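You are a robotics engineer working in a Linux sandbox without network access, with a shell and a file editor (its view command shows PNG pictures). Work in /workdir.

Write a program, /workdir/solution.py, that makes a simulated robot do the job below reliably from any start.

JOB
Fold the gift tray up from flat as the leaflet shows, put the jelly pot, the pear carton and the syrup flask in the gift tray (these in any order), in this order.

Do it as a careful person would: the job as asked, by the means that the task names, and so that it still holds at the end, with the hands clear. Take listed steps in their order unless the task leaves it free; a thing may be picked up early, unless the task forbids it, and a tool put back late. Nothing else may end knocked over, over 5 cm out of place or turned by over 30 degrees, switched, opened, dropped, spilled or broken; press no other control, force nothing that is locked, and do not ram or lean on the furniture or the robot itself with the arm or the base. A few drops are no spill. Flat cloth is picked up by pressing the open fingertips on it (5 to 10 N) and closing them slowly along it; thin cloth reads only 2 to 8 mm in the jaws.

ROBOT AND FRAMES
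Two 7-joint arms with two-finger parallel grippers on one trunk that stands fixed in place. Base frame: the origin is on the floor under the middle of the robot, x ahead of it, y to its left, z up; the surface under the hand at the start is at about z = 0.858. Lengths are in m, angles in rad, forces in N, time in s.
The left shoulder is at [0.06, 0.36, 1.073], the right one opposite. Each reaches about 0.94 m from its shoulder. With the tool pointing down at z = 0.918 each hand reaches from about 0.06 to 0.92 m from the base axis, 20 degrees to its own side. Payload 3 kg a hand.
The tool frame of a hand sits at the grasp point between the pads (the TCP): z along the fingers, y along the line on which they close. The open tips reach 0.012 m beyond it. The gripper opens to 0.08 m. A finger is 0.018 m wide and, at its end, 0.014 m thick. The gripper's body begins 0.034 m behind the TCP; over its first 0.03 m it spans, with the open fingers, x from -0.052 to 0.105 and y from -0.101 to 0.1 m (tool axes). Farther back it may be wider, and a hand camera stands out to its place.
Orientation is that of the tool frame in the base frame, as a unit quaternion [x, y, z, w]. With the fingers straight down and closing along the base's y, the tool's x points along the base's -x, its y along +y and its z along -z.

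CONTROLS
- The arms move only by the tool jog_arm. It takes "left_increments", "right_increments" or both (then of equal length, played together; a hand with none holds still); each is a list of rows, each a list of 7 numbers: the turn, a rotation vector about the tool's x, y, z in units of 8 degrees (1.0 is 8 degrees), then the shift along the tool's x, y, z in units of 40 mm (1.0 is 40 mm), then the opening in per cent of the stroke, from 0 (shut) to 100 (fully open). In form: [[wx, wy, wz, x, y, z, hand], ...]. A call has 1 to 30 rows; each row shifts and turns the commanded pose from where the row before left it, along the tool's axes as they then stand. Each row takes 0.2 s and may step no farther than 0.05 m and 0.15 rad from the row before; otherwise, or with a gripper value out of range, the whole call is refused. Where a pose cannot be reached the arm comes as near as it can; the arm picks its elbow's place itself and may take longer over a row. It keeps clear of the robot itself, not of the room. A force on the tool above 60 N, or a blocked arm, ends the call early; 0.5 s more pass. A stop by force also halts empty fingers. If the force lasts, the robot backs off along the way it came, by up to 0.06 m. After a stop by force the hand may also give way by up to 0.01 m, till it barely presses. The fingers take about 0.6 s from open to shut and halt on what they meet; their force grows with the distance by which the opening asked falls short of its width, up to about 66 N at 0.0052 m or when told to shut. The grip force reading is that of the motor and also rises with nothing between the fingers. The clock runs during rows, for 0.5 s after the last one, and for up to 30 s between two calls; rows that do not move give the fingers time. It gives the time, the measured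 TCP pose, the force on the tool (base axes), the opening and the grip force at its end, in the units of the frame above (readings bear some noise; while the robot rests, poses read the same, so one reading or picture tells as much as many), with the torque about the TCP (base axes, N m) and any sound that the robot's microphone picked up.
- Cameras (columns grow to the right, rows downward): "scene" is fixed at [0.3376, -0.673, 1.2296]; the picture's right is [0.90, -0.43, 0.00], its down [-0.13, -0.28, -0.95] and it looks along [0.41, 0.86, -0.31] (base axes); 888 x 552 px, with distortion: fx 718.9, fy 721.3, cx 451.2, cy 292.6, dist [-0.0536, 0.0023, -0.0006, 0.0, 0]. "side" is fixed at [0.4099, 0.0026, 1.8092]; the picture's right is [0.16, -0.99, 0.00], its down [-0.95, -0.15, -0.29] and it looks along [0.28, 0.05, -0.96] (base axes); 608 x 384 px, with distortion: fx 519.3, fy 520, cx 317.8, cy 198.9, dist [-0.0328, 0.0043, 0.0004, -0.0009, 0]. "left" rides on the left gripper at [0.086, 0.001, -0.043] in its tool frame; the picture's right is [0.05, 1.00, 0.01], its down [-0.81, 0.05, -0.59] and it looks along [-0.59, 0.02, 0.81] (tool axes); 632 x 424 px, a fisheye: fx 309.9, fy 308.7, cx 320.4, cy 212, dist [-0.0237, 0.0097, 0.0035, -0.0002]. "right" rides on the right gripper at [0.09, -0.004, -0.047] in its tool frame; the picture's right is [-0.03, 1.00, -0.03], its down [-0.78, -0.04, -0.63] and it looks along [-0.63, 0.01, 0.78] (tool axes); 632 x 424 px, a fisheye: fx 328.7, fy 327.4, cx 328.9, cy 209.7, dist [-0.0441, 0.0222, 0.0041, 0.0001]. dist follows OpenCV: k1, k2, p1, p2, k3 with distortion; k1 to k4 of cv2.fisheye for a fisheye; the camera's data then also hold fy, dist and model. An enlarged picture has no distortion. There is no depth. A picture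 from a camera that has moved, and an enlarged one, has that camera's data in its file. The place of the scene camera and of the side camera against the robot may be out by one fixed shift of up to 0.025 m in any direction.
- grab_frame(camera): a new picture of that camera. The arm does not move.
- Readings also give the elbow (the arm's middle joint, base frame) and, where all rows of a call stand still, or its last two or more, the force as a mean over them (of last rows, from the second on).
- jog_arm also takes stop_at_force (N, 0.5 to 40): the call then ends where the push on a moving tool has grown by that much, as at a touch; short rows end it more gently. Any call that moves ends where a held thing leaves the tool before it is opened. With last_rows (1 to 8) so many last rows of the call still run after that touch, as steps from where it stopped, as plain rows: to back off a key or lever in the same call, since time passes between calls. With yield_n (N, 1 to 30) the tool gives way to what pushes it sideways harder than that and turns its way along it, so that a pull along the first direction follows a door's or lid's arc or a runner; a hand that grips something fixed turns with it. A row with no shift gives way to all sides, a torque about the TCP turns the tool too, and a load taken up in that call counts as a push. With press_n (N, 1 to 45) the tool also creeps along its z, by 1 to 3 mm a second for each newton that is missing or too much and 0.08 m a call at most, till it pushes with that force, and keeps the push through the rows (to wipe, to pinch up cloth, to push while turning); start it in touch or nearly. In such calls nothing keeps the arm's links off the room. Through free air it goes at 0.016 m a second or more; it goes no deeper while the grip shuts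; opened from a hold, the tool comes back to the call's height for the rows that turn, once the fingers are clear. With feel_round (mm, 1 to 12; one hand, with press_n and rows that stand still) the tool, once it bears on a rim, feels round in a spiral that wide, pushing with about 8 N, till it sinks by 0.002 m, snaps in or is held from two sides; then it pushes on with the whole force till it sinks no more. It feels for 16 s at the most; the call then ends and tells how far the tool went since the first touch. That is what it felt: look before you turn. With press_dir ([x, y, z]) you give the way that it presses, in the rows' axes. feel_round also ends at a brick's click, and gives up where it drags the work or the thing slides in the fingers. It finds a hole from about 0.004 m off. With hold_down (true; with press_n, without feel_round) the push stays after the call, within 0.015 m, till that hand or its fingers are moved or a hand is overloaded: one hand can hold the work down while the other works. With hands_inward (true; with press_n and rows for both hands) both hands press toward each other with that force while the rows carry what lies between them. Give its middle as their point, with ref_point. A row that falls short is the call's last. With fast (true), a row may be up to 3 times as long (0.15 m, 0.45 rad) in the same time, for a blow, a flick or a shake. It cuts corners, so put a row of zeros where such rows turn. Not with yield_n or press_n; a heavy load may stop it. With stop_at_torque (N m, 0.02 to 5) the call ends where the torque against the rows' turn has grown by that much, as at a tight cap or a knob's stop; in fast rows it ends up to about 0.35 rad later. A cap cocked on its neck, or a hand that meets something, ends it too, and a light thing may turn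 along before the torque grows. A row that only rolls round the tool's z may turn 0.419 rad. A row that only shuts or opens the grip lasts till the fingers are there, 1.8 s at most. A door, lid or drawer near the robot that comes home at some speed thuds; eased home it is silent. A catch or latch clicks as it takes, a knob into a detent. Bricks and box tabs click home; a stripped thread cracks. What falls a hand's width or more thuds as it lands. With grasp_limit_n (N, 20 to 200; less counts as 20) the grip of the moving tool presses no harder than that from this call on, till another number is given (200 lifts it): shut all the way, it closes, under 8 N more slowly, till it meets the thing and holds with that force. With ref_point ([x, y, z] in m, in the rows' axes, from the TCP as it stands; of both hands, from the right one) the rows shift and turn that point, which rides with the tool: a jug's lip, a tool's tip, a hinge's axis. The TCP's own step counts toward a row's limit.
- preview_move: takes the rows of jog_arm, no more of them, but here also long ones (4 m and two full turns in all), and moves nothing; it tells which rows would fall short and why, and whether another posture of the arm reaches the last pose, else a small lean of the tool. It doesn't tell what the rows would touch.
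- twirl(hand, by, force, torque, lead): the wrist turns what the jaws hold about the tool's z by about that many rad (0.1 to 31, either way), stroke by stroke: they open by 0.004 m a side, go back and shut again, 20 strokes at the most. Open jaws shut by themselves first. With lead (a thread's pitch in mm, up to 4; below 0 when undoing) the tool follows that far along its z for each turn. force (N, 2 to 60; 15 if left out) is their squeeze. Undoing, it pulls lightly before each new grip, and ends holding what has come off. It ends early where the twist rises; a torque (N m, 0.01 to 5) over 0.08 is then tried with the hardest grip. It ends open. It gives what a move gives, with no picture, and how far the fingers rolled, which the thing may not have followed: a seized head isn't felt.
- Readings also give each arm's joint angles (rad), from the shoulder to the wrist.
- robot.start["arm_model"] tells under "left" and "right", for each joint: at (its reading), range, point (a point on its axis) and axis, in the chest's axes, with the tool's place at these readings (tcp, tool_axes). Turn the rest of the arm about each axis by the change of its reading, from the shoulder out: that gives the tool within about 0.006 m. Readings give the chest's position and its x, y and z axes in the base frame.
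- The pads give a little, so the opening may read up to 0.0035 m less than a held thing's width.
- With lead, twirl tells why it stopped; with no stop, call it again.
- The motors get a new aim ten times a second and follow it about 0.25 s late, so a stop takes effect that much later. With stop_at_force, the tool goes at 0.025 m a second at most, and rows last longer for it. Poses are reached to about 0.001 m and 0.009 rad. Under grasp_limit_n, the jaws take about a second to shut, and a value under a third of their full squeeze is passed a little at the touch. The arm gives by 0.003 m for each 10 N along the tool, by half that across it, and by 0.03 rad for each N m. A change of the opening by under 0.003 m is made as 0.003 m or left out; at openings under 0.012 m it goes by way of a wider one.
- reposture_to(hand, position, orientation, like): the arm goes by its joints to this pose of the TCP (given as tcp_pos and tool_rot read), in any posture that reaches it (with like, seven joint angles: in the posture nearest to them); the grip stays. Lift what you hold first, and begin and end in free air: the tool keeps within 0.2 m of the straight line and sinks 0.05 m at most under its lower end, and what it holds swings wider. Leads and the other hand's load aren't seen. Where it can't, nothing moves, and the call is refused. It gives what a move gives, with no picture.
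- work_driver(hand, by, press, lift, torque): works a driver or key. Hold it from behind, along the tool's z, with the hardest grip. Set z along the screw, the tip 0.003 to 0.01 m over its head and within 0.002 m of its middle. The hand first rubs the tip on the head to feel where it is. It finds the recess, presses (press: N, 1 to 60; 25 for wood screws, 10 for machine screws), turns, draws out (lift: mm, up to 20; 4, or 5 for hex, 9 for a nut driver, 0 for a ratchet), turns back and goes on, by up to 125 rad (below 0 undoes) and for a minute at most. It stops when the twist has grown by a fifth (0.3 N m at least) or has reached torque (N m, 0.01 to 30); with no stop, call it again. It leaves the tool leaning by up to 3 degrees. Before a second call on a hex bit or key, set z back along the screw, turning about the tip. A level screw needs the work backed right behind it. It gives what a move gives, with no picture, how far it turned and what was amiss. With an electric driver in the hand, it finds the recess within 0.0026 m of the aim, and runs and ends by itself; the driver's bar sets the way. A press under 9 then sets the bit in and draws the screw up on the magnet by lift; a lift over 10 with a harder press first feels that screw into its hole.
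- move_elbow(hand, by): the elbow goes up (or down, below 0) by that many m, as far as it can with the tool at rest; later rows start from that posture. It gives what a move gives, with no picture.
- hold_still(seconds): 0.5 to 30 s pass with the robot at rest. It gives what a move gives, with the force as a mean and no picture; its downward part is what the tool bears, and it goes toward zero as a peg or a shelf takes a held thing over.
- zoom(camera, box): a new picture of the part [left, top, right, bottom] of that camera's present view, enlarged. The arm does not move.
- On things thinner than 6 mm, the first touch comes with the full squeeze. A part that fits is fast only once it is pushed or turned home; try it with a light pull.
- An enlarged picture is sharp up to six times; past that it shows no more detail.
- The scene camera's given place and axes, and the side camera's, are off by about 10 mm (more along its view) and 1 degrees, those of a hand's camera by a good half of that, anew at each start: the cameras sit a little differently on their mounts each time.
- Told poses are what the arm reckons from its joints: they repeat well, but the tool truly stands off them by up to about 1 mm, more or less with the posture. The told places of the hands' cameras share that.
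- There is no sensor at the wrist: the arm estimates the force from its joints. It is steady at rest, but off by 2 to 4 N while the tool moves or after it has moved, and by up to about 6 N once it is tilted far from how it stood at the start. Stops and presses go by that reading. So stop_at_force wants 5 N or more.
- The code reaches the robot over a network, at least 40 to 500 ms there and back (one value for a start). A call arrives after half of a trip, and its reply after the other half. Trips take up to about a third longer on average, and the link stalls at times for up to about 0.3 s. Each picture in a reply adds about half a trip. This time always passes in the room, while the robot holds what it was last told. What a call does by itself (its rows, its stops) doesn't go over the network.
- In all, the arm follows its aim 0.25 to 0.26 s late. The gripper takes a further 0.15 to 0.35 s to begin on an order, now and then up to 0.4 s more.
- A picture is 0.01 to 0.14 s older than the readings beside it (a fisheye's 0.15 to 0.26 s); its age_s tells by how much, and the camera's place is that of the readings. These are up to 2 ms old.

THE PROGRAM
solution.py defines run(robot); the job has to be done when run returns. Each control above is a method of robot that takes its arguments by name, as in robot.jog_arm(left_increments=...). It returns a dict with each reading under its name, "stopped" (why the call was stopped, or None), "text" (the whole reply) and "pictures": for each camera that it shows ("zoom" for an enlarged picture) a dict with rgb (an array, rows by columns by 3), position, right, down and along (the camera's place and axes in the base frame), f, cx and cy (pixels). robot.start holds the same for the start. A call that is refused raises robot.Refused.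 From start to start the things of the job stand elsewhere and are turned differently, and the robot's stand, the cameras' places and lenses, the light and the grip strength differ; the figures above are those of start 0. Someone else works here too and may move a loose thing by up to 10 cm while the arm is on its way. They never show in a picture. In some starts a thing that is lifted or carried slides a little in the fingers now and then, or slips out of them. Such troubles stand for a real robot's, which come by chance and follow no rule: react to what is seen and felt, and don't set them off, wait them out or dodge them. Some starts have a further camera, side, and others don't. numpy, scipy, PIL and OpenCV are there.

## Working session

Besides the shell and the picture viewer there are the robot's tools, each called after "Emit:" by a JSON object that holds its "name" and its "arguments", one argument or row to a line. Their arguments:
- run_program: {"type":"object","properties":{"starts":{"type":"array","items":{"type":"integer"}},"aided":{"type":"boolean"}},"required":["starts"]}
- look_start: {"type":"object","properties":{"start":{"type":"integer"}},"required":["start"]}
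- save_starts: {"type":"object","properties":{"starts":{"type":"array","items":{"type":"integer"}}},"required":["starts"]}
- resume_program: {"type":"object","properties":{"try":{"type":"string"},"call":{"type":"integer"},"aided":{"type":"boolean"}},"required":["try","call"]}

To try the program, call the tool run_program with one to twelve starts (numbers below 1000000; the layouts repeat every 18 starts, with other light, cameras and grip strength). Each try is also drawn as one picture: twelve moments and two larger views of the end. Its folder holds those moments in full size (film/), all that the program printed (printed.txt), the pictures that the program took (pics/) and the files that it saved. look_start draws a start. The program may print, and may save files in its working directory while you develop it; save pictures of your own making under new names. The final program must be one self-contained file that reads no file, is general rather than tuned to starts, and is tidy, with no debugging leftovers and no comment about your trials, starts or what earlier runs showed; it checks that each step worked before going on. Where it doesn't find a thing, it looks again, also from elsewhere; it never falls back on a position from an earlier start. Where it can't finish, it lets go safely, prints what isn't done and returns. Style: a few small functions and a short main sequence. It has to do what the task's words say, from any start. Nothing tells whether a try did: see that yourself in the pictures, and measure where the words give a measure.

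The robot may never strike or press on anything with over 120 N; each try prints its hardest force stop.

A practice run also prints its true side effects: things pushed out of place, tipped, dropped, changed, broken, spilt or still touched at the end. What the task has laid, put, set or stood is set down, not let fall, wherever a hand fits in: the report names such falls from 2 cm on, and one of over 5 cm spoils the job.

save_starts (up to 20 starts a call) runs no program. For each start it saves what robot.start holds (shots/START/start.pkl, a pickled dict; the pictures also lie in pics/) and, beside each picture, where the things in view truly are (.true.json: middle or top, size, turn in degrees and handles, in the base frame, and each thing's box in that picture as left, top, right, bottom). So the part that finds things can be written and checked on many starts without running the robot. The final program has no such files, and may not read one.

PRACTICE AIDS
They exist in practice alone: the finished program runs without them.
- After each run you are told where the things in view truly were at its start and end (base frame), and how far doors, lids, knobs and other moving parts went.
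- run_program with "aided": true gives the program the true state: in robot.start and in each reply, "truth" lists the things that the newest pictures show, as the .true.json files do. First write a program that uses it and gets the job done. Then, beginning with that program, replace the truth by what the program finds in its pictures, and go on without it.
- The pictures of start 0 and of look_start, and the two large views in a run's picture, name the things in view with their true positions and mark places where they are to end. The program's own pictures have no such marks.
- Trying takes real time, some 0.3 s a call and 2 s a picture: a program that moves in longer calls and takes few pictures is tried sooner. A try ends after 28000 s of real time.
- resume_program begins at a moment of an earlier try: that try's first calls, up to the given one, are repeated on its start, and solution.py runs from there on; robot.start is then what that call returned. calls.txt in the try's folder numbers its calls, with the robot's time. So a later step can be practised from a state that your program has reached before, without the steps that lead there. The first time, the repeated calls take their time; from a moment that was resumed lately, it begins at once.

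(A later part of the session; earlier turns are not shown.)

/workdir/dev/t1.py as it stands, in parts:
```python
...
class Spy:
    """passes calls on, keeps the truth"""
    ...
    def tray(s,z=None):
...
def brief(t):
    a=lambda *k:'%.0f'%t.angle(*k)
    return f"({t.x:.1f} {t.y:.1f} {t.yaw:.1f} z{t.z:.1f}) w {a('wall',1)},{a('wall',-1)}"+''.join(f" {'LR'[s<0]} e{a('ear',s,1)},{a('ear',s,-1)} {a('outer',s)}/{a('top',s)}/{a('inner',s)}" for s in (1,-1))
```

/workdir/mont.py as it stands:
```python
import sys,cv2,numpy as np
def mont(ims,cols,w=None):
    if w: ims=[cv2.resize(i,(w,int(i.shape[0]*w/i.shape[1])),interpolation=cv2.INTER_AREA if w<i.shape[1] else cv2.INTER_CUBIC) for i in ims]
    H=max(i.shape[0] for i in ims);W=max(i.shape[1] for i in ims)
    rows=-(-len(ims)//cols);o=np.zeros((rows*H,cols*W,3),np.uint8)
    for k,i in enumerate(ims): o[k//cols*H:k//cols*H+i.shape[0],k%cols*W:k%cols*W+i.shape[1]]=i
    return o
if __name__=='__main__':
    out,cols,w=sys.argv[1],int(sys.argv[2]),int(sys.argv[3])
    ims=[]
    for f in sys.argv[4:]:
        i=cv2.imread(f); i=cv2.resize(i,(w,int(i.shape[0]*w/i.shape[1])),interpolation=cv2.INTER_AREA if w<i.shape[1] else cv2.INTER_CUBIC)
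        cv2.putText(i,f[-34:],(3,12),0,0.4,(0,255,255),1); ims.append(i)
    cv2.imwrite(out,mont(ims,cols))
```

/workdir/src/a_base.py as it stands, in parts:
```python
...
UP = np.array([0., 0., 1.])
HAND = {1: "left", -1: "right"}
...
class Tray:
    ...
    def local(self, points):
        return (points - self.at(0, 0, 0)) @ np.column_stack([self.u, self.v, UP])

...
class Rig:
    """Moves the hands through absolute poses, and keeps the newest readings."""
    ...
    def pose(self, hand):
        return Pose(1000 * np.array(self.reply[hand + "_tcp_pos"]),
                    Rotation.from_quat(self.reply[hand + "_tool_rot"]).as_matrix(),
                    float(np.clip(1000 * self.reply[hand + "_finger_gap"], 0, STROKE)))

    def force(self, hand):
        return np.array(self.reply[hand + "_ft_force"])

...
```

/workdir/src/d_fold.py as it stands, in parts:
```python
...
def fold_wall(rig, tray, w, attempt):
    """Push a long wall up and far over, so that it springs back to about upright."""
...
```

```bash
cd /workdir && cat > det.sh <<'E'
#!/bin/bash
# det.sh run from to
awk -v a=$2 -v b=$3 '/^     [0-9]/ && $1>=a && $1<=b' runs/$1/printed.txt | sed -E 's/  +/ /g; s/\[ /[/g; s/ \]/]/g; s/ [LR] e-?0,-?0 -?0\/-?0\/-?0//g; s/ z8[0-9.]+//; s/ -?0\/-?0\/-?0//g'
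E
chmod +x det.sh; ./det.sh 056_start16 14 18; ./det.sh 056_start16 23 26;  ./det.sh 056_start16 32 37; ./det.sh 056_start16 43 49; ./det.sh 056_start16 85 89; ./det.sh 056_start16 106 113;./det.sh 056_start16 118 122;  ./det.sh 056_start16 130 132; ./det.sh 056_start16 140 143;  echo; ./det.sh 056_start9 32 35; ./det.sh 056_start2 105 112
```

```text
 14 l[4.2 -82.8 35.2] F[-0.2 1.5 1.] g80 r[-6.8 136.8 41.1] F[-0.1 0.6 0.8] g50 (494.0 150.2 4.7) w 0,0
 15 l[5.5 -84.6 15.4] F[-1.2 -0.2 1.1] g80 r[-6.9 138.1 19.2] F[-0.1 -0.7 27.3] g49 (494.0 150.2 4.7) w -0,0
 16 l[5.2 -74.6 14.5] F[1. -9.2 5.9] g80 r[-6.7 137.7 19.2] F[0.1 -0.7 27.6] g49 (494.0 150.2 4.7) w -0,0
 17 l[5.2 -24. 127.2] F[0. -0.1 0.1] g80 r[-7.4 136.2 9.2] F[0.3 -0.4 27.9] g49 (495.8 151.0 4.7) w 8,1
 18 l[4.8 -87.4 66.] F[0.3 1.2 -0.1] g80 r[-7.4 136.2 9.2] F[0.4 -0.5 27.4] g49 (495.8 151.0 4.7) w 8,1
 23 l[5.3 83.5 36.8] F[0.5 0.3 0.9] g80 r[-6. -151. 43.3] F[0. 1. -0.7] g79 (495.4 150.0 4.9) w 8,1
 24 l[4.9 81.8 18.7] F[0.4 1.2 -0.4] g80 r[-5.9 -149.9 18.1] F[0.3 -0.3 33.6] g79 (496.4 150.6 4.9) w 8,-0
 25 l[4.8 73.3 19.] F[0.7 8.9 1.] g80 r[-6.2 -149.8 18.1] F[0.1 -1.8 32.8] g79 (496.0 151.0 5.0) w 12,-0
 26 l[4.9 33. 95.1] F[0.4 4.2 1.7] g80 r[-5.9 -133.1 -25.9] F[0.4 -0.3 31.8] g79 (480.0 149.2 5.0 z907.5) w 23,40
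 32 l[30.1 -140.3 33.3] F[0. 0.6 1.5] g0 r[-31.8 83.3 42.] F[-0.9 0.4 -0.2] g79 (493.0 150.6 5.7) w 13,13 L e0,0 1/0/0 R e0,0 1/0/0
 33 l[29.1 -141.2 14.5] F[-0.2 0.7 0.7] g0 r[-32.8 84.2 19.4] F[-0.1 -0.3 26.7] g79 (493.0 151.2 5.7) w 13,13 L e0,0 1/0/0 R e0,0 1/0/0
 35 l[27.2 -59.3 31.] F[-1.3 1.1 16.7] g30 r[-30.2 81.6 19.5] F[-0.6 6. 24.8] g78 (499.6 150.0 3.2) w 13,154 L e0,-54 R e0,-54
 36 l[27.3 -57.7 26.7] F[-1.3 2.6 20.6] g30 r[-30.1 81.4 19.5] F[-0.6 5.6 24.6] g79 (499.6 150.0 3.2) w 13,160 L e0,-76 R e0,-76
 37 l[27.4 -57.7 25.3] F[0.8 3.6 25.6] g30 r[-30.1 81.4 19.5] F[-0.6 5.8 24.5] g79 (499.6 150.0 3.2) w 13,161 L e0,-79 R e0,-79
 43 l[29.6 -80.9 45.] F[-0.9 0.2 1.4] g80 r[-32.6 140.9 35.7] F[-0.3 1. -1.] g0 (497.6 150.0 3.2) w 13,89 L e0,-39 R e0,-39
 44 l[30.2 -80.5 21.7] F[1. -5.1 28.3] g79 r[-33. 135.5 17.7] F[0.4 1.6 -0.7] g0 (501.4 150.2 3.9) w 13,89 L e0,-39 R e0,-39
 45 l[28.1 -79. 22.] F[0.7 -7. 27.9] g78 r[-31.6 83.4 35.6] F[-1.4 8. 17.2] g79 (497.6 149.0 1.8) w 148,89 L e-31,-39 R e-31,-39
 46 l[28.1 -79. 22.] F[0.8 -6.5 27.8] g78 r[-31.3 80.8 28.8] F[-2.5 1.5 16.3] g80 (497.6 149.0 1.8) w 159,89 L e-72,-39 R e-69,-39
 47 l[28.1 -78.9 22.] F[0.6 -7. 28.] g78 r[-30.1 83.3 27.] F[0.8 6.6 18.9] g79 (497.6 149.0 1.8) w 160,89 L e-74,-39 R e-70,-39
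 48 l[28.1 -78.9 22.] F[0.5 -6.8 28.4] g78 r[-30.1 85.1 25.6] F[1.2 7.8 22.8] g79 (497.6 149.0 1.8) w 160,89 L e-75,-39 R e-70,-39
 49 l[28.1 -79. 22.] F[0.6 -6.5 27.8] g78 r[-30.1 86.2 25.] F[1.7 9.1 27.2] g79 (497.6 149.0 1.8) w 160,89 L e-76,-39 R e-70,-39
 85 l[195.1 0.7 34.4] F[-0.3 0.4 1.1] g56 r[-69.6 -79.6 45.2] F[-1.1 0.9 0.4] g80 (504.8 149.4 2.0) w 86,82 L e77,77 R e76,79
 86 l[194.3 -1.5 14.8] F[-0.1 0.5 0.] g56 r[-70.3 -79.4 22.3] F[-4.8 -2.7 20.7] g79 (505.6 150.8 2.0) w 86,82 L e77,77 R e76,79
 87 l[185.7 -1.1 14.4] F[10.5 -0.1 3.] g57 r[-70.3 -79.4 22.3] F[-5.2 -2.5 20.5] g79 (505.6 150.8 2.0) w 86,82 L e77,77 R e76,79
 88 l[159.6 -1.3 52.1] F[0.1 0. -0.6] g56 r[-69.5 -79.3 22.2] F[-6. -1. 20.] g79 (506.2 149.8 2.2) w 86,82 L e77,78 0/1/5 R e76,79
 89 l[86.8 -2.8 81.2] F[0.5 1.5 1.1] g34 r[-68.2 -79.5 22.1] F[-5.6 1.1 20.] g79 (507.4 148.0 2.2) w 86,89 L e77,60 0/3/35 R e76,79
 106 l[200. -2.8 76.7] F[-0. 0.9 1.] g0 r[-69.7 -80.4 22.5] F[-3. -1.8 22.4] g79 (510.8 151.8 2.2) w 84,82 L e77,77 31/4/38 R e76,79
 107 l[102.2 -2.9 68.7] F[0.4 0.2 4.1] g52 r[-70.2 -81. 22.5] F[-2.2 -1.2 22.2] g79 (511.4 152.2 2.2) w 84,82 L e90,90 90/15/76 R e76,79
 108 l[109.6 -2.3 33.6] F[2.5 -0.5 5.3] g9 r[-69.7 -81.5 22.2] F[-3.2 0.3 22.] g79 (511.8 152.0 2.7) w 85,85 L e90,90 91/59/120 R e76,79
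 109 l[110.1 -1.1 23.7] F[3.8 -0.7 13.1] g9 r[-69.6 -81.5 22.2] F[-2.8 0.7 21.7] g79 (511.8 152.0 2.7) w 85,85 L e90,90 90/60/119 R e76,79
 110 l[109.8 -1. 20.7] F[7.9 -4.4 25.7] g9 r[-69.6 -81.5 22.3] F[-2.5 1.2 20.7] g79 (511.8 152.0 2.7) w 85,85 L e90,90 90/61/118 R e76,79
 111 l[109.9 -0.6 20.1] F[7.5 -5.6 34.] g10 r[-69.6 -81.6 22.3] F[-2.2 1.6 20.2] g79 (511.8 152.0 2.7) w 85,85 L e90,90 90/67/112 R e76,79
 112 l[109.9 -1.1 18.3] F[8.1 -6.8 36.9] g10 r[-70. -81.1 22.3] F[-2.1 1.6 20.3] g79 (511.8 152.0 2.4) w 85,85 L e90,90 90/83/98 R e76,79
 113 l[108.8 -2.6 18.8] F[-0.2 0.8 4.1] g79 r[-69.7 -81.5 22.2] F[-3.1 -0. 21.5] g79 (511.8 152.0 2.7) w 88,88 L e90,90 90/82/98 R e76,79
 118 l[69.7 -79.8 46.1] F[-0.7 0.5 -0.1] g79 r[-194.7 -0.5 35.1] F[-0.9 0.4 1.1] g56 (511.2 152.6 2.7) w 88,88 L e90,90 89/82/98 R e76,79
 119 l[69.6 -79.7 22.2] F[2.4 -3.9 25.] g78 r[-195.3 -2.4 14.5] F[-0.3 1.4 2.9] g56 (513.2 152.2 2.9) w 88,88 L e90,90 89/82/98 R e76,79
 120 l[69.6 -79.7 22.2] F[2.4 -3.1 24.4] g78 r[-186. -2. 14.1] F[-9.2 -0.8 6.5] g57 (513.2 152.2 2.9) w 88,88 L e90,90 89/82/98 R e76,79
 121 l[69.5 -79.9 22.2] F[3.6 -1.8 24.] g79 r[-160.5 -2.9 52.3] F[-1.9 -0.1 0.] g56 (513.8 152.8 2.9) w 88,88 L e90,90 89/82/98 R e76,79 0/0/4
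 122 l[69.9 -80.1 22.2] F[4.2 -1.5 23.9] g79 r[-85.3 -3.4 79.5] F[-1.2 0.9 0.5] g35 (514.8 152.8 3.0) w 88,88 L e90,90 89/82/98 R e76,79 -0/1/4
 130 l[70.1 -79.9 21.9] F[2.3 -4.3 26.2] g78 r[-185.4 -0.5 13.9] F[-10.6 -0.6 3.4] g57 (517.0 151.6 2.8) w 88,88 L e90,90 89/82/98 R e76,79 -0/2/5
 131 l[69.9 -79.8 21.9] F[1.9 -4.1 26.1] g78 r[-160.8 -0.7 53.3] F[-7. 1.2 2.4] g56 (517.0 151.8 2.8) w 88,88 L e90,90 89/82/98 R e76,79 1/25/39
 132 l[70.3 -80.3 21.9] F[1.8 -3.8 26.] g78 r[-85.8 -2.7 81.1] F[-3.4 1.8 2.2] g35 (517.8 151.6 3.0) w 88,88 L e90,90 89/82/98 R e90,90 90/16/22
 140 l[71.1 -80.2 22.2] F[2.6 -4. 22.9] g78 r[-103.4 -3.3 68.6] F[-2. 2.2 2.1] g52 (520.4 151.0 3.4) w 88,88 L e90,90 89/82/98 R e90,90 90/52/35
 141 l[70.6 -80.2 22.3] F[2.6 -2.2 22.2] g79 r[-109.6 -3.2 34.] F[-3.8 -1.9 8.2] g10 (520.6 151.0 3.2) w 88,88 L e90,90 89/82/98 R e90,90 90/77/104
 142 l[70.6 -80.2 22.3] F[2.6 -2. 22.2] g79 r[-109.9 -2.3 24.3] F[-4.8 -0.3 14.6] g10 (520.6 151.0 3.2) w 88,89 L e90,90 90/82/98 R e90,90 90/80/101
 143 l[70.7 -80.1 22.3] F[2.5 -2.6 22.5] g79 r[-109.1 -3.8 23.8] F[-1.8 0.4 0.3] g80 (520.6 151.0 3.2) w 88,89 L e90,90 90/82/98 R e90,90 90/80/99

 32 l[30. -140.3 33.4] F[-1. -0.8 0.] g0 r[-31.7 82.5 41.8] F[0.5 -1. 2.3] g80 (508.4 319.6 3.2) w 17,13
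 33 l[30.2 -140.3 15.1] F[-0.9 -0.1 -0.2] g0 r[-31.8 85.2 19.8] F[0.2 -0.8 26.1] g80 (508.4 319.6 3.2) w 17,13
 35 l[28.6 -61.2 32.9] F[0.8 -6.3 24.6] g29 r[-30.2 76.1 19.6] F[0.7 -1. 25.1] g80 (517.4 319.8 2.2) w 17,149 L e0,-34 R e0,-34
 105 l[109.7 -0.8 32.8] F[2.6 0.1 3.6] g10 r[-69.2 -79.6 22.2] F[-4.5 -5.2 20.2] g79 (506.2 200.8 -0.3) w 83,83 L e90,90 91/54/123 R e78,76
 106 l[110.3 0.3 28.6] F[3.2 -5.4 25.3] g9 r[-68.9 -80.1 22.3] F[-3.8 -4.2 19.5] g79 (506.4 200.8 -0.2) w 83,83 L e90,90 90/60/119 R e78,76
 107 l[110. 1.3 21.3] F[4.4 -1.7 25.9] g9 r[-68.9 -80. 22.3] F[-3.9 -4.2 19.6] g79 (506.4 200.8 -0.2) w 83,83 L e90,90 90/61/118 R e78,76
 108 l[109.9 1.4 20.1] F[5.8 -3. 33.1] g9 r[-68.9 -80. 22.3] F[-3.8 -3.9 19.4] g79 (506.4 200.8 -0.2) w 84,84 L e90,90 90/62/117 R e78,76
 109 l[110.2 1.6 19.7] F[5.9 -5.9 39.4] g9 r[-68.9 -80.1 22.3] F[-3.5 -3.4 19.2] g79 (506.4 200.8 -0.2) w 84,84 L e90,90 90/68/112 R e78,76
 110 l[110.1 2.1 18.3] F[5.4 -8.3 43.2] g10 r[-68.9 -80.1 22.3] F[-3.1 -3.2 19.] g79 (506.4 200.8 -0.2) w 84,84 L e90,90 90/80/101 R e78,76
 111 l[110. 1.8 17.6] F[5.1 -10.3 48.2] g10 r[-68.9 -80.3 22.3] F[-3.1 -2.7 18.6] g79 (506.6 200.8 -0.2) w 87,87 L e90,90 90/84/96 R e78,76
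 112 l[109. -0.6 18.2] F[0.2 -1.4 5.3] g80 r[-68.9 -79.6 22.2] F[-4.4 -5. 20.1] g79 (505.8 201.0 -0.0) w 88,88 L e90,90 89/83/96 R e78,76
```

```bash
cd /workdir && cat >> dev/t1.py <<'E'
def chatty(rig,spy,split=0):
    go=rig.go
    def one(paths,*a,**k):
        r=go(paths,*a,**k); t=spy.tray()
        print('    ',spy.n,*[f"{h[0]}{t.local(rig.pose(h).p)} F{rig.force(h)@np.c_[t.u,t.v,UP]} g{rig.pose(h).gap:.0f}" for h in HAND.values()],brief(t)); return r
    def go2(paths,*a,**k):
        if split and len(paths)==1:
            (h,p),=paths.items()
            for i in range(0,len(p),split): r=one({h:p[i:i+split]},*a,**k)
            return r
        return one(paths,*a,**k)
    rig.go=go2
E
cat > dev/t3.py <<'E'
def run(robot):
    spy=Spy(robot); rig=Rig(spy); spy.grab_frame(camera='left'); chatty(rig,spy,2)
    try: fold_wall(rig,spy.tray(),-1,0)
    finally: print(' '*3000+'.')
E
cat src/a_base.py src/d_fold.py dev/t1.py dev/t3.py > solution.py
```

```text
(no output)
```

Emit:
{"name": "resume_program", "arguments": {
  "try": "056_start9",
  "call": 31,
  "aided": true
}}

```text
start 9: the program ran to its end; ended at 90 s after 16 calls; force stops 0; side effects: gift tray is still touched; picture: runs/057_start9/film.png
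truly, at the start (base frame, m): gift tray middle [0.541, 0.284, 0.863], turned -134.0 degrees; jelly pot middle [0.532, -0.036, 0.903], turned -59.0 degrees; gift tray inside top [0.544, 0.281, 0.865], turned -134.0 degrees; pear carton middle [0.611, -0.022, 0.915], turned 34.0 degrees; syrup flask middle [0.713, 0.005, 0.942], turned 120.0 degrees; gift tray front wall middle [0.475, 0.346, 0.863], turned to 0.0 degrees (shut 90.0, open 0.0); gift tray right front ear middle [0.38, 0.245, 0.863], turned to 0.0 degrees (shut 90.0, open 0.0); gift tray right outer wall middle [0.446, 0.184, 0.863], turned to 0.0 degrees (shut 90.0, open 0.0); gift tray right wall top middle [0.427, 0.165, 0.863], turned to 0.0 degrees (shut 90.0, open 0.0); gift tray right inner wall middle [0.408, 0.145, 0.863], turned to 0.0 degrees (shut 90.0, open 0.0); gift tray back wall middle [0.606, 0.221, 0.863], turned to 0.0 degrees (shut 90.0, open 0.0); gift tray right back ear middle [0.509, 0.121, 0.863], turned to 0.0 degrees (shut 90.0, open 0.0); gift tray left front ear middle [0.573, 0.446, 0.863], turned to 0.0 degrees (shut 90.0, open 0.0); hazelnut cup middle [0.548, -0.21, 0.899], turned -136.0 degrees; gift tray left outer wall middle [0.636, 0.383, 0.863], turned to 0.0 degrees (shut 90.0, open 0.0); gift tray left wall top middle [0.655, 0.403, 0.863], turned to 0.0 degrees (shut 90.0, open 0.0)
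truly, at the end (base frame, m): gift tray middle [0.518, 0.32, 0.863], turned -88.0 degrees; jelly pot middle [0.532, -0.036, 0.903], turned -59.0 degrees; gift tray inside top [0.522, 0.32, 0.865], turned -88.0 degrees; pear carton middle [0.611, -0.022, 0.915], turned 34.0 degrees; syrup flask middle [0.713, 0.005, 0.942], turned 120.0 degrees; gift tray back wall middle [0.607, 0.323, 0.87], turned to 17.3 degrees (shut 90.0, open 0.0); gift tray front wall middle [0.447, 0.317, 0.887], turned to 78.9 degrees (shut 90.0, open 0.0); gift tray right back ear middle [0.611, 0.184, 0.87], turned to 0.1 degrees (shut 90.0, open 0.0); gift tray left front ear middle [0.433, 0.455, 0.884], turned to -19.4 degrees (shut 90.0, open 0.0); gift tray right outer wall middle [0.523, 0.183, 0.863], turned to -0.0 degrees (shut 90.0, open 0.0); gift tray right wall top middle [0.524, 0.155, 0.863], turned to 0.1 degrees (shut 90.0, open 0.0); gift tray left back ear middle [0.601, 0.462, 0.87], turned to 0.1 degrees (shut 90.0, open 0.0); gift tray left outer wall middle [0.513, 0.457, 0.863], turned to 0.0 degrees (shut 90.0, open 0.0); gift tray right front ear middle [0.442, 0.18, 0.884], turned to -19.4 degrees (shut 90.0, open 0.0); gift tray right inner wall middle [0.525, 0.128, 0.863], turned to 0.0 degrees (shut 90.0, open 0.0); gift tray left wall top middle [0.512, 0.485, 0.863], turned to 0.1 degrees (shut 90.0, open 0.0)
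truly, parts that move: gift tray front wall turns from 90 (shut) to 0 (open) degrees: 0 at the start, -0.1 to 149.3 on the way, 78.9 at the end; gift tray right front ear turns from 90 (shut) to 0 (open) degrees: 0 at the start, -34.7 to 0.3 on the way, -19.4 at the end; gift tray right outer wall turns from 90 (shut) to 0 (open) degrees: 0 at the start, 0 to 0.2 on the way, -0 at the end; gift tray right wall top turns from 90 (shut) to 0 (open) degrees: 0 at the start, 0 to 0.1 on the way, 0.1 at the end; gift tray right inner wall turns from 90 (shut) to 0 (open) degrees: 0 at the start, 0 to 0 on the way, 0 at the end; gift tray back wall turns from 90 (shut) to 0 (open) degrees: 0 at the start, -0.1 to 40.7 on the way, 17.3 at the end; gift tray right back ear turns from 90 (shut) to 0 (open) degrees: 0 at the start, 0 to 0.1 on the way, 0.1 at the end; gift tray left front ear turns from 90 (shut) to 0 (open) degrees: 0 at the start, -34.7 to 0.1 on the way, -19.4 at the end
                                                                                                                                                                                                                                                                                                                                                                                                                                                                                                                                                                                                                                                                                                                                                                                                                                                                                                                                                                                                                                                                                                                                                                                                                                                                                                                                                                                                                                                           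                                                                                                                                                                                                                                                                                                                                                                                                                                                                                                                                                                                                                                                                                                                                                                                                                                                                                                                                                                                                                                                                                                                                       .
```

```bash
cd /workdir && ./det.sh 057_start9 0 15; python3 - <<'E'
import pickle,cv2,sys
sys.path.insert(0,'/workdir')
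from mont import mont
L=pickle.load(open('/workdir/runs/056_start16/log.pkl','rb'))
print([l['tag'] for l in L]); print({k:v for k,v in L[0]['pics']['left'].items() if k!='rgb'})
cv2.imwrite('/workdir/v/a.png',mont([L[i]['pics'][h]['rgb'][...,::-1] for i in (1,4,6,10,12,16) for h in ('left','right')],3))
E
```

```text
 2 l[30.2 -140.3 33.5] F[-2.7 -2.4 -2.4] g0 r[-31.4 83. 41.] F[0.1 -1.8 1.4] g80 (508.4 319.6 3.2) w 17,13
 3 l[30. -141.3 14.] F[-0.2 2. -0.1] g0 r[-32.8 84.6 19.8] F[0.2 -0.9 23.] g80 (508.4 319.8 3.2) w 17,13
 4 l[30.3 -128.1 21.8] F[-1.3 -4. -1.4] g6 r[-32.7 84.5 19.8] F[0.3 -1. 23.2] g80 (508.6 319.8 3.2) w 17,21
 5 l[29.1 -132.8 34.2] F[0. -2.7 -6.4] g21 r[-32.1 80.1 19.8] F[0.4 -0.9 23.4] g80 (513.4 320.0 2.9) w 17,32
 6 l[28.5 -129.9 44.1] F[0.8 -7.9 -3.4] g30 r[-29.7 75.6 19.7] F[0.9 -0.3 23.3] g80 (517.8 320.0 2.0) w 17,44
 7 l[28.6 -114.8 53.7] F[1.8 -10.8 5.1] g29 r[-29.9 75.3 19.8] F[0.9 -0.4 23.] g80 (517.8 320.0 2.0) w 17,65
 8 l[28. -97.9 54.8] F[1.1 -8.1 3.8] g30 r[-29.8 75.4 19.8] F[0.7 -0.6 22.6] g80 (517.8 320.0 2.0) w 17,89
 9 l[28.1 -83.6 51.6] F[-0.1 -6.2 6.7] g30 r[-29.9 75.4 19.8] F[0.7 -0.7 22.4] g80 (517.8 320.0 2.0) w 17,110
 10 l[28.3 -72.2 43.8] F[-0.4 -2.8 7.5] g30 r[-29.9 75.4 19.8] F[0.7 -0.7 23.2] g80 (517.8 320.0 2.0) w 17,130
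 11 l[28.3 -65.3 36.1] F[0.2 -5.2 21.2] g30 r[-30. 75.3 19.8] F[0.9 -0.5 22.9] g80 (517.8 320.0 2.0) w 17,143 L e0,-16 R e0,-16
 12 l[28.3 -62.6 31.9] F[0.6 -5.1 24.3] g30 r[-30. 75.1 19.8] F[0.9 -0.2 22.7] g80 (517.8 320.0 2.0) w 17,149 L e0,-35 R e0,-35
 13 l[28.5 -72.7 41.7] F[-0.1 -0.4 4.8] g30 r[-29.8 75.4 19.8] F[0.9 -0.3 23.1] g80 (517.8 320.0 2.0) w 17,131 L e0,-19 R e0,-19
 14 l[28.5 -90.9 51.2] F[-3.6 -0.7 0.1] g30 r[-29.9 75.6 19.8] F[0.7 -0.4 22.5] g80 (517.8 320.0 2.0) w 17,100 L e0,-19 R e0,-19
 15 l[28. -112.8 51.8] F[-2.4 -0.5 0.9] g30 r[-29.8 75.5 19.8] F[0.5 -0.6 22.9] g80 (517.8 320.0 2.0) w 17,79 L e0,-19 R e0,-19
['flat', 'flat', 'flat', 'crease', 'crease', 'fold', 'fold', 'walls', 'walls', 'ears', 'ears', 'raise', 'raise', 'lock', 'raise', 'raise', 'lock']
{'position': array([0.4713, 0.38  , 1.0801]), 'right': array([ 0.9932,  0.1159, -0.0051]), 'down': array([ 0.1033, -0.8641,  0.4926]), 'along': array([ 0.0527, -0.4899, -0.8702]), 'f': 327.1, 'cx': 324.8, 'cy': 208.4, 'fy': 325.8, 'dist': array([-0.0422,  0.0093,  0.0017,  0.001 ]), 'model': 'fisheye', 'age_s': 0.164}
```

View /workdir/v/a.png

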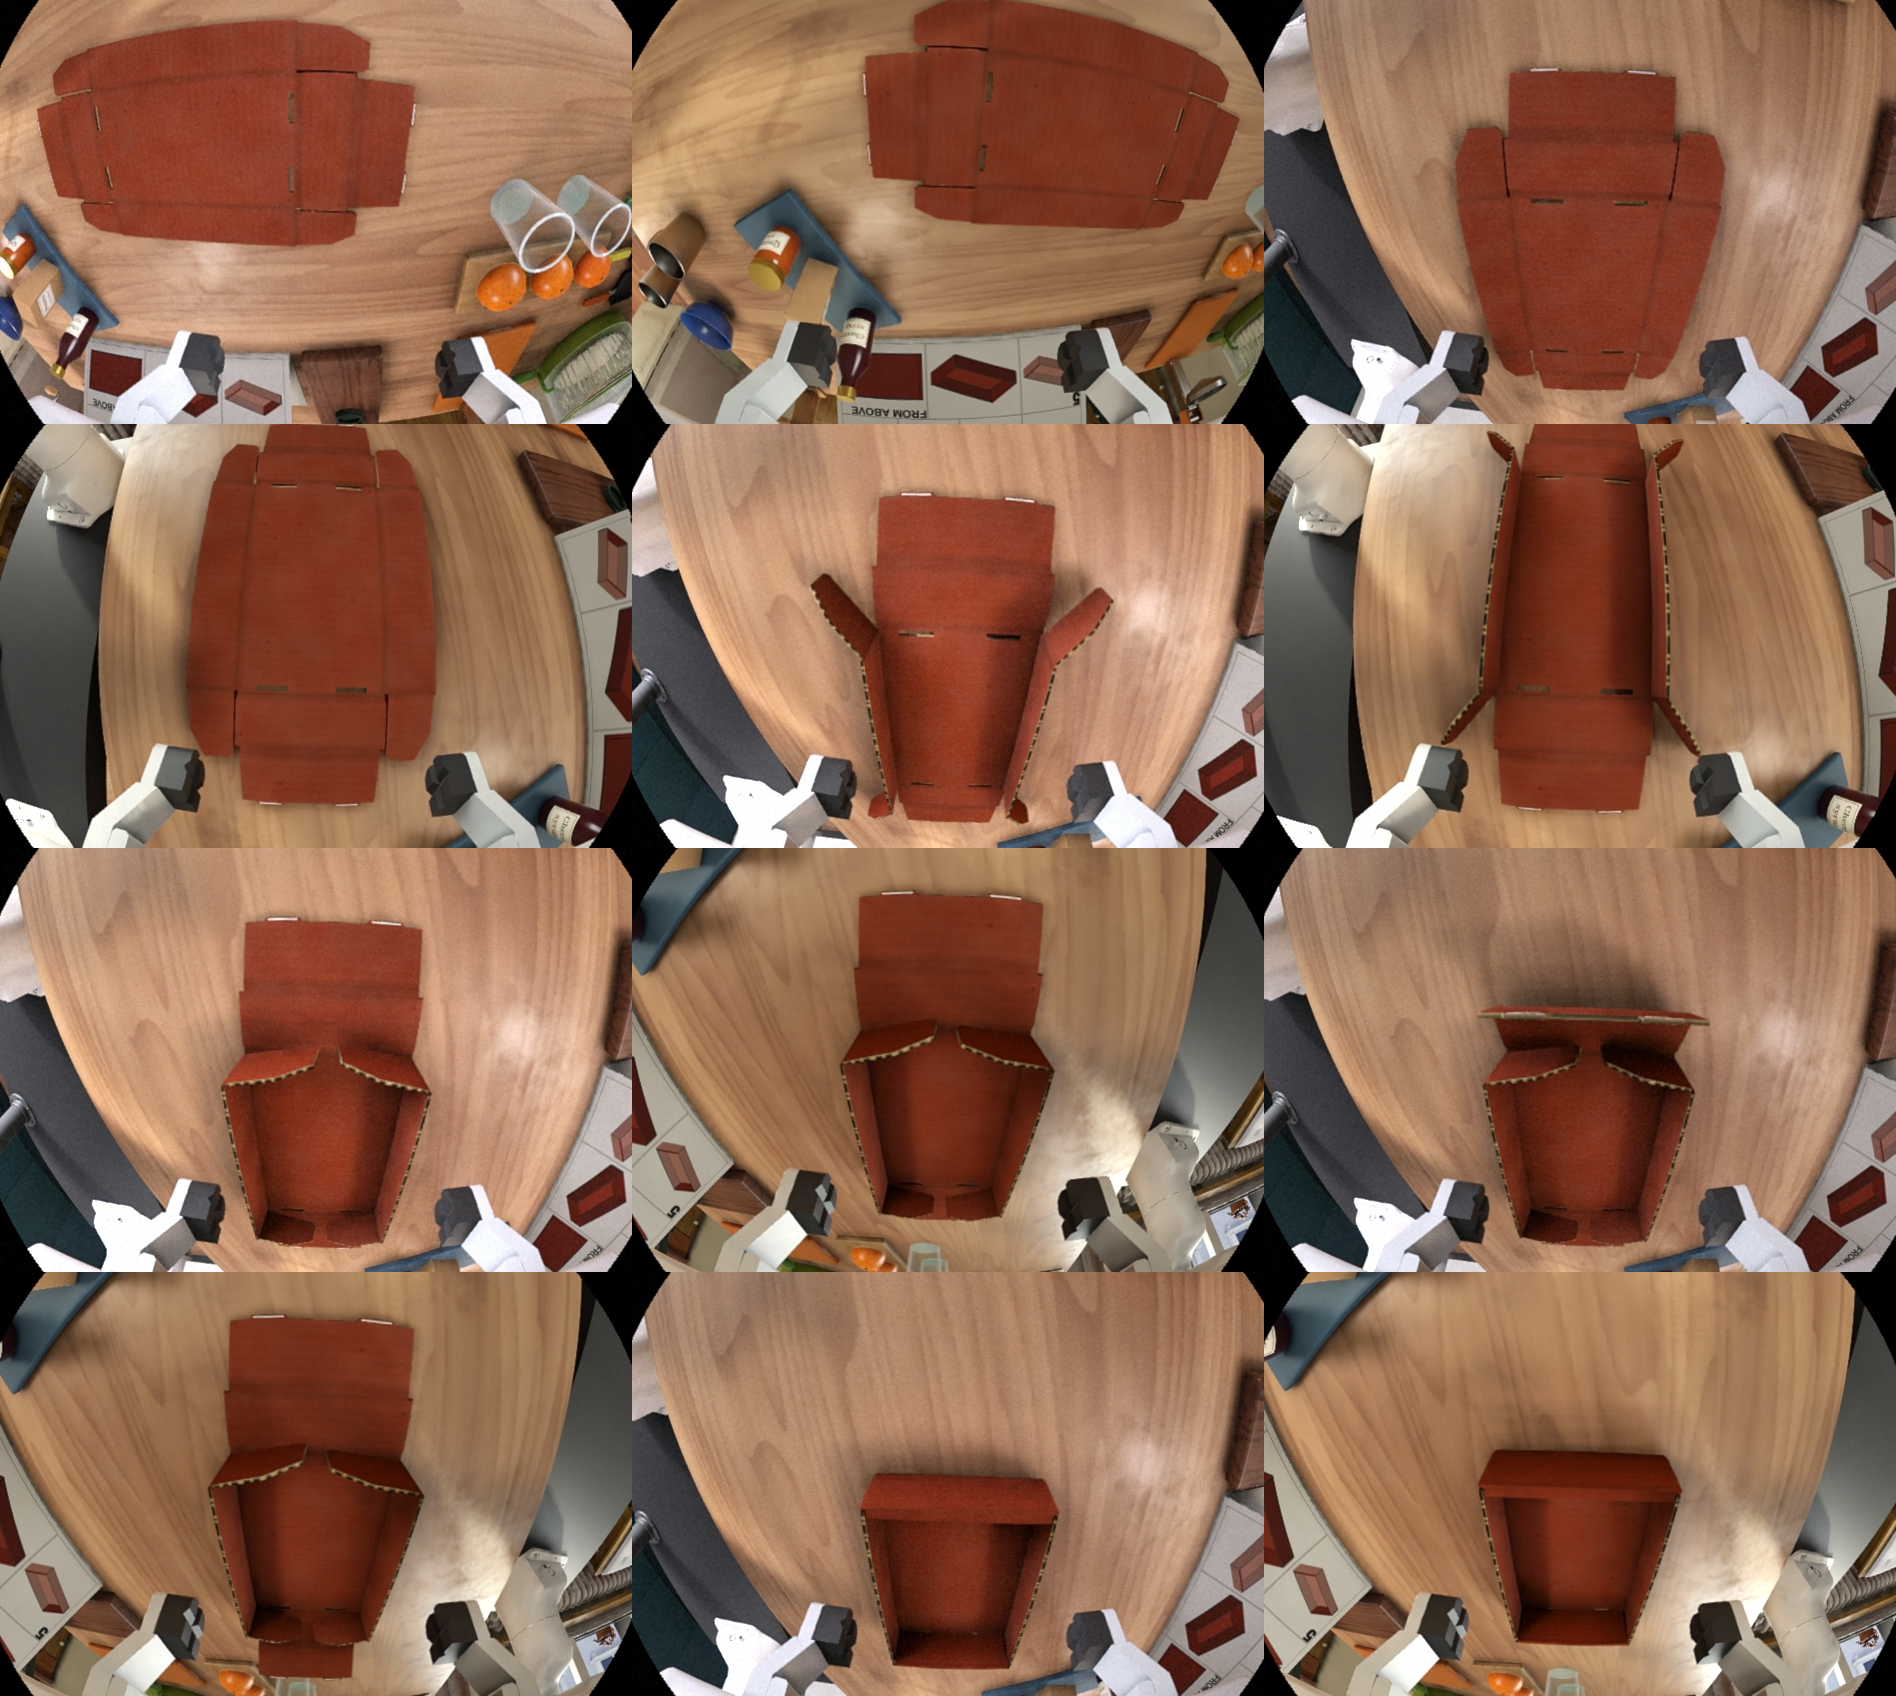

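```bash
cd /workdir && ls . src dev && cat src/a_base.py
```

```text
.:
det.sh
dev
l2.sh
last.sh
mont.py
pics
pics.sh
runs
shots
show.sh
solution.py
src
start0
v

dev:
e1.py
e10.py
e11.py
e12.py
e13.py
e14.py
e15.py
e16.py
e2.py
e3.py
e4.py
e5.py
e6.py
e7.py
e8.py
e9.py
f1.py
f2.py
ik.py
lib.py
m.py
t1.py
t2.py
t3.py
tab.py
topv.py

src:
a_base.py
d_fold.py
"""Fold the gift tray up from its flat blank, then stand the pot, the carton and the flask in it.

Lengths are in mm and angles in degrees. The tray's own axes are u (along it, to the robot's
left), v (across it, away from the robot) and z (up from the table). An end is named by the
sign s of its u, a long wall by the sign w of its v.
"""
from collections import namedtuple
from dataclasses import dataclass, field, replace

import cv2
import numpy as np
from scipy import ndimage, optimize
from scipy.spatial.transform import Rotation

UP = np.array([0., 0., 1.])
HAND = {1: "left", -1: "right"}
TIP, FINGER, STROKE = 12, 14, 80            # fingertip beyond the TCP, its thickness, full opening
CARD, WALL = 3, 48.5                        # thickness of the card, height of a long wall
HALF_U, HALF_V, EAR_U = 113.2, 66.5, 110    # creases of the end walls, long walls and ears

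Pose = namedtuple("Pose", "p R gap")


class Trouble(Exception):
    """A step did not go as planned."""


# ---------------------------------------------------------------- geometry

def unit(v):
    return np.asarray(v, float) / np.linalg.norm(v)


def cos_sin(angle):
    return np.cos(np.radians(angle)), np.sin(np.radians(angle))


def turn(axis, angle):
    return Rotation.from_rotvec(unit(axis) * np.radians(angle)).as_matrix()


def tool(z, x):
    """Tool axes with the fingers along z and the camera on the side of x."""
    z = unit(z)
    x = unit(x - z * (z @ x))
    return np.column_stack([x, np.cross(z, x), z])


def fingertip(point, R, side, gap, back=0):
    """The pose that puts a tip edge of the finger on that side on point: its pad's, or its back's."""
    x = -9 * np.sign(R[2, 0]) if abs(R[2, 0]) > .05 else 0
    return Pose(point - R @ [x, np.sign(R[:, 1] @ side) * (gap / 2 + back), TIP], R, gap)


@dataclass
class Tray:
    """Where the tray lies, and how far each of its creases is folded."""
    x: float
    y: float
    yaw: float
    z: float
    folds: dict = field(default_factory=dict)

    @property
    def u(self):
        return np.array([*cos_sin(self.yaw + 90), 0])

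    @property
    def v(self):
        return np.array([*cos_sin(self.yaw), 0])

    def at(self, u, v, z):
        return np.array([self.x, self.y, self.z + z]) + u * self.u + v * self.v

    def local(self, points):
        return (points - self.at(0, 0, 0)) @ np.column_stack([self.u, self.v, UP])

    def angle(self, *crease):
        return self.folds.get(crease, 0.)

    def folded(self, folds):
        return replace(self, folds={**self.folds, **folds})


# ---------------------------------------------------------------- moving the arms

class Rig:
    """Moves the hands through absolute poses, and keeps the newest readings."""

    def __init__(self, robot):
        self.robot, self.reply, self.clicked = robot, robot.start, False
        self.sent = {hand: self.pose(hand) for hand in HAND.values()}
        self.aim = dict(self.sent)

    def pose(self, hand):
        return Pose(1000 * np.array(self.reply[hand + "_tcp_pos"]),
                    Rotation.from_quat(self.reply[hand + "_tool_rot"]).as_matrix(),
                    float(np.clip(1000 * self.reply[hand + "_finger_gap"], 0, STROKE)))

    def force(self, hand):
        return np.array(self.reply[hand + "_ft_force"])

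    def settle(self, *hands):
        """In free air: count further rows from where the hands are, which takes out their error."""
        for hand in hands:
            self.sent[hand] = self.pose(hand)._replace(gap=self.sent[hand].gap)

    def steps(self, paths, step):
        """Cut the paths into rows, as (number of the waypoint, pose of each hand)."""
        here = {hand: self.sent[hand] for hand in paths}
        for k in range(max(map(len, paths.values()))):
            there = {hand: path[min(k, len(path) - 1)] for hand, path in paths.items()}
            shift = {hand: there[hand].p - here[hand].p for hand in paths}
            spin = {hand: Rotation.from_matrix(here[hand].R.T @ there[hand].R).as_rotvec() for hand in paths}
            n = 1 + int(max(max(np.linalg.norm(shift[h]) / step, np.linalg.norm(spin[h]) / .14) for h in paths))
            for t in np.arange(1, n + 1) / n:
                yield k, {h: Pose(here[h].p + t * shift[h], here[h].R @ Rotation.from_rotvec(t * spin[h]).as_matrix(),
                                  there[h].gap) for h in paths}
            here = there

    def send(self, steps, options):
        rows = {hand + "_increments": [] for hand in steps[0][1]}
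        sent = dict(self.sent)
        for _, poses in steps:
            for hand, pose in poses.items():
                p, R, _ = sent[hand]
                spin = Rotation.from_matrix(R.T @ pose.R).as_rotvec(degrees=True)
                rows[hand + "_increments"].append(np.r_[spin / 8, (pose.p - p) @ R / 40, 100 * pose.gap / STROKE].tolist())
                sent[hand] = pose
        self.reply = self.robot.jog_arm(**rows, **options)
        self.sent = sent
        self.clicked |= "click" in self.reply["text"]

    def go(self, paths, step=40, carrying=False, **options):
        """Run each hand through its list of poses. Returns whether a wanted touch ended the move."""
        paths = {**{hand: [aim] for hand, aim in self.aim.items() if np.abs(aim.p - self.sent[hand].p).max() > 2}, **paths}
        self.aim.update({hand: path[-1] for hand, path in paths.items()})
        todo = list(self.steps(paths, step))
        for _ in range(len(todo) // 30 + 6):
            now, todo = todo[:30], todo[30:]
            self.send(now, options)
            why = self.reply["stopped"]
            if why:
                self.settle(*HAND.values())
            if why and "left the tool" in why and not carrying:
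                row = int(why.split("row ")[1].split()[0]) if "row " in why else len(now)
                reached = now[min(row, len(now)) - 1][0]
                paths = {**{hand: [aim] for hand, aim in self.aim.items()},
                         **{hand: path[min(reached, len(path) - 1):] for hand, path in paths.items()}}
                todo = list(self.steps(paths, step))
            elif why or "out of reach" in self.reply["text"]:
                self.aim = dict(self.sent)
                if why and "stop_at_force" in options and "left the tool" not in why:
                    return True
                raise Trouble(why or "a pose is out of reach")
            if not todo:
                return False
        raise Trouble("a move was stopped again and again")

    def rise(self, height):
        """Lift both hands straight up to that height at least, slowly at first."""
        low = {hand: aim._replace(p=np.r_[self.pose(hand).p[:2], max(aim.p[2], self.pose(hand).p[2])])
               for hand, aim in self.aim.items() if aim.p[2] < height - 5}
        if low:
            self.go({hand: [a._replace(p=a.p + UP * min(z, height - a.p[2])) for z in (0, 6, 14, 30, 1000)]
                     for hand, a in low.items()})

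    def hover(self, poses, height, margin=20):
        """Bring the hands over their poses at that height, then down to a margin above them."""
        self.go({hand: [a._replace(p=np.r_[a.p[:2], height]), a._replace(p=a.p + UP * margin)] for hand, a in poses.items()})
        self.settle(*poses)
```

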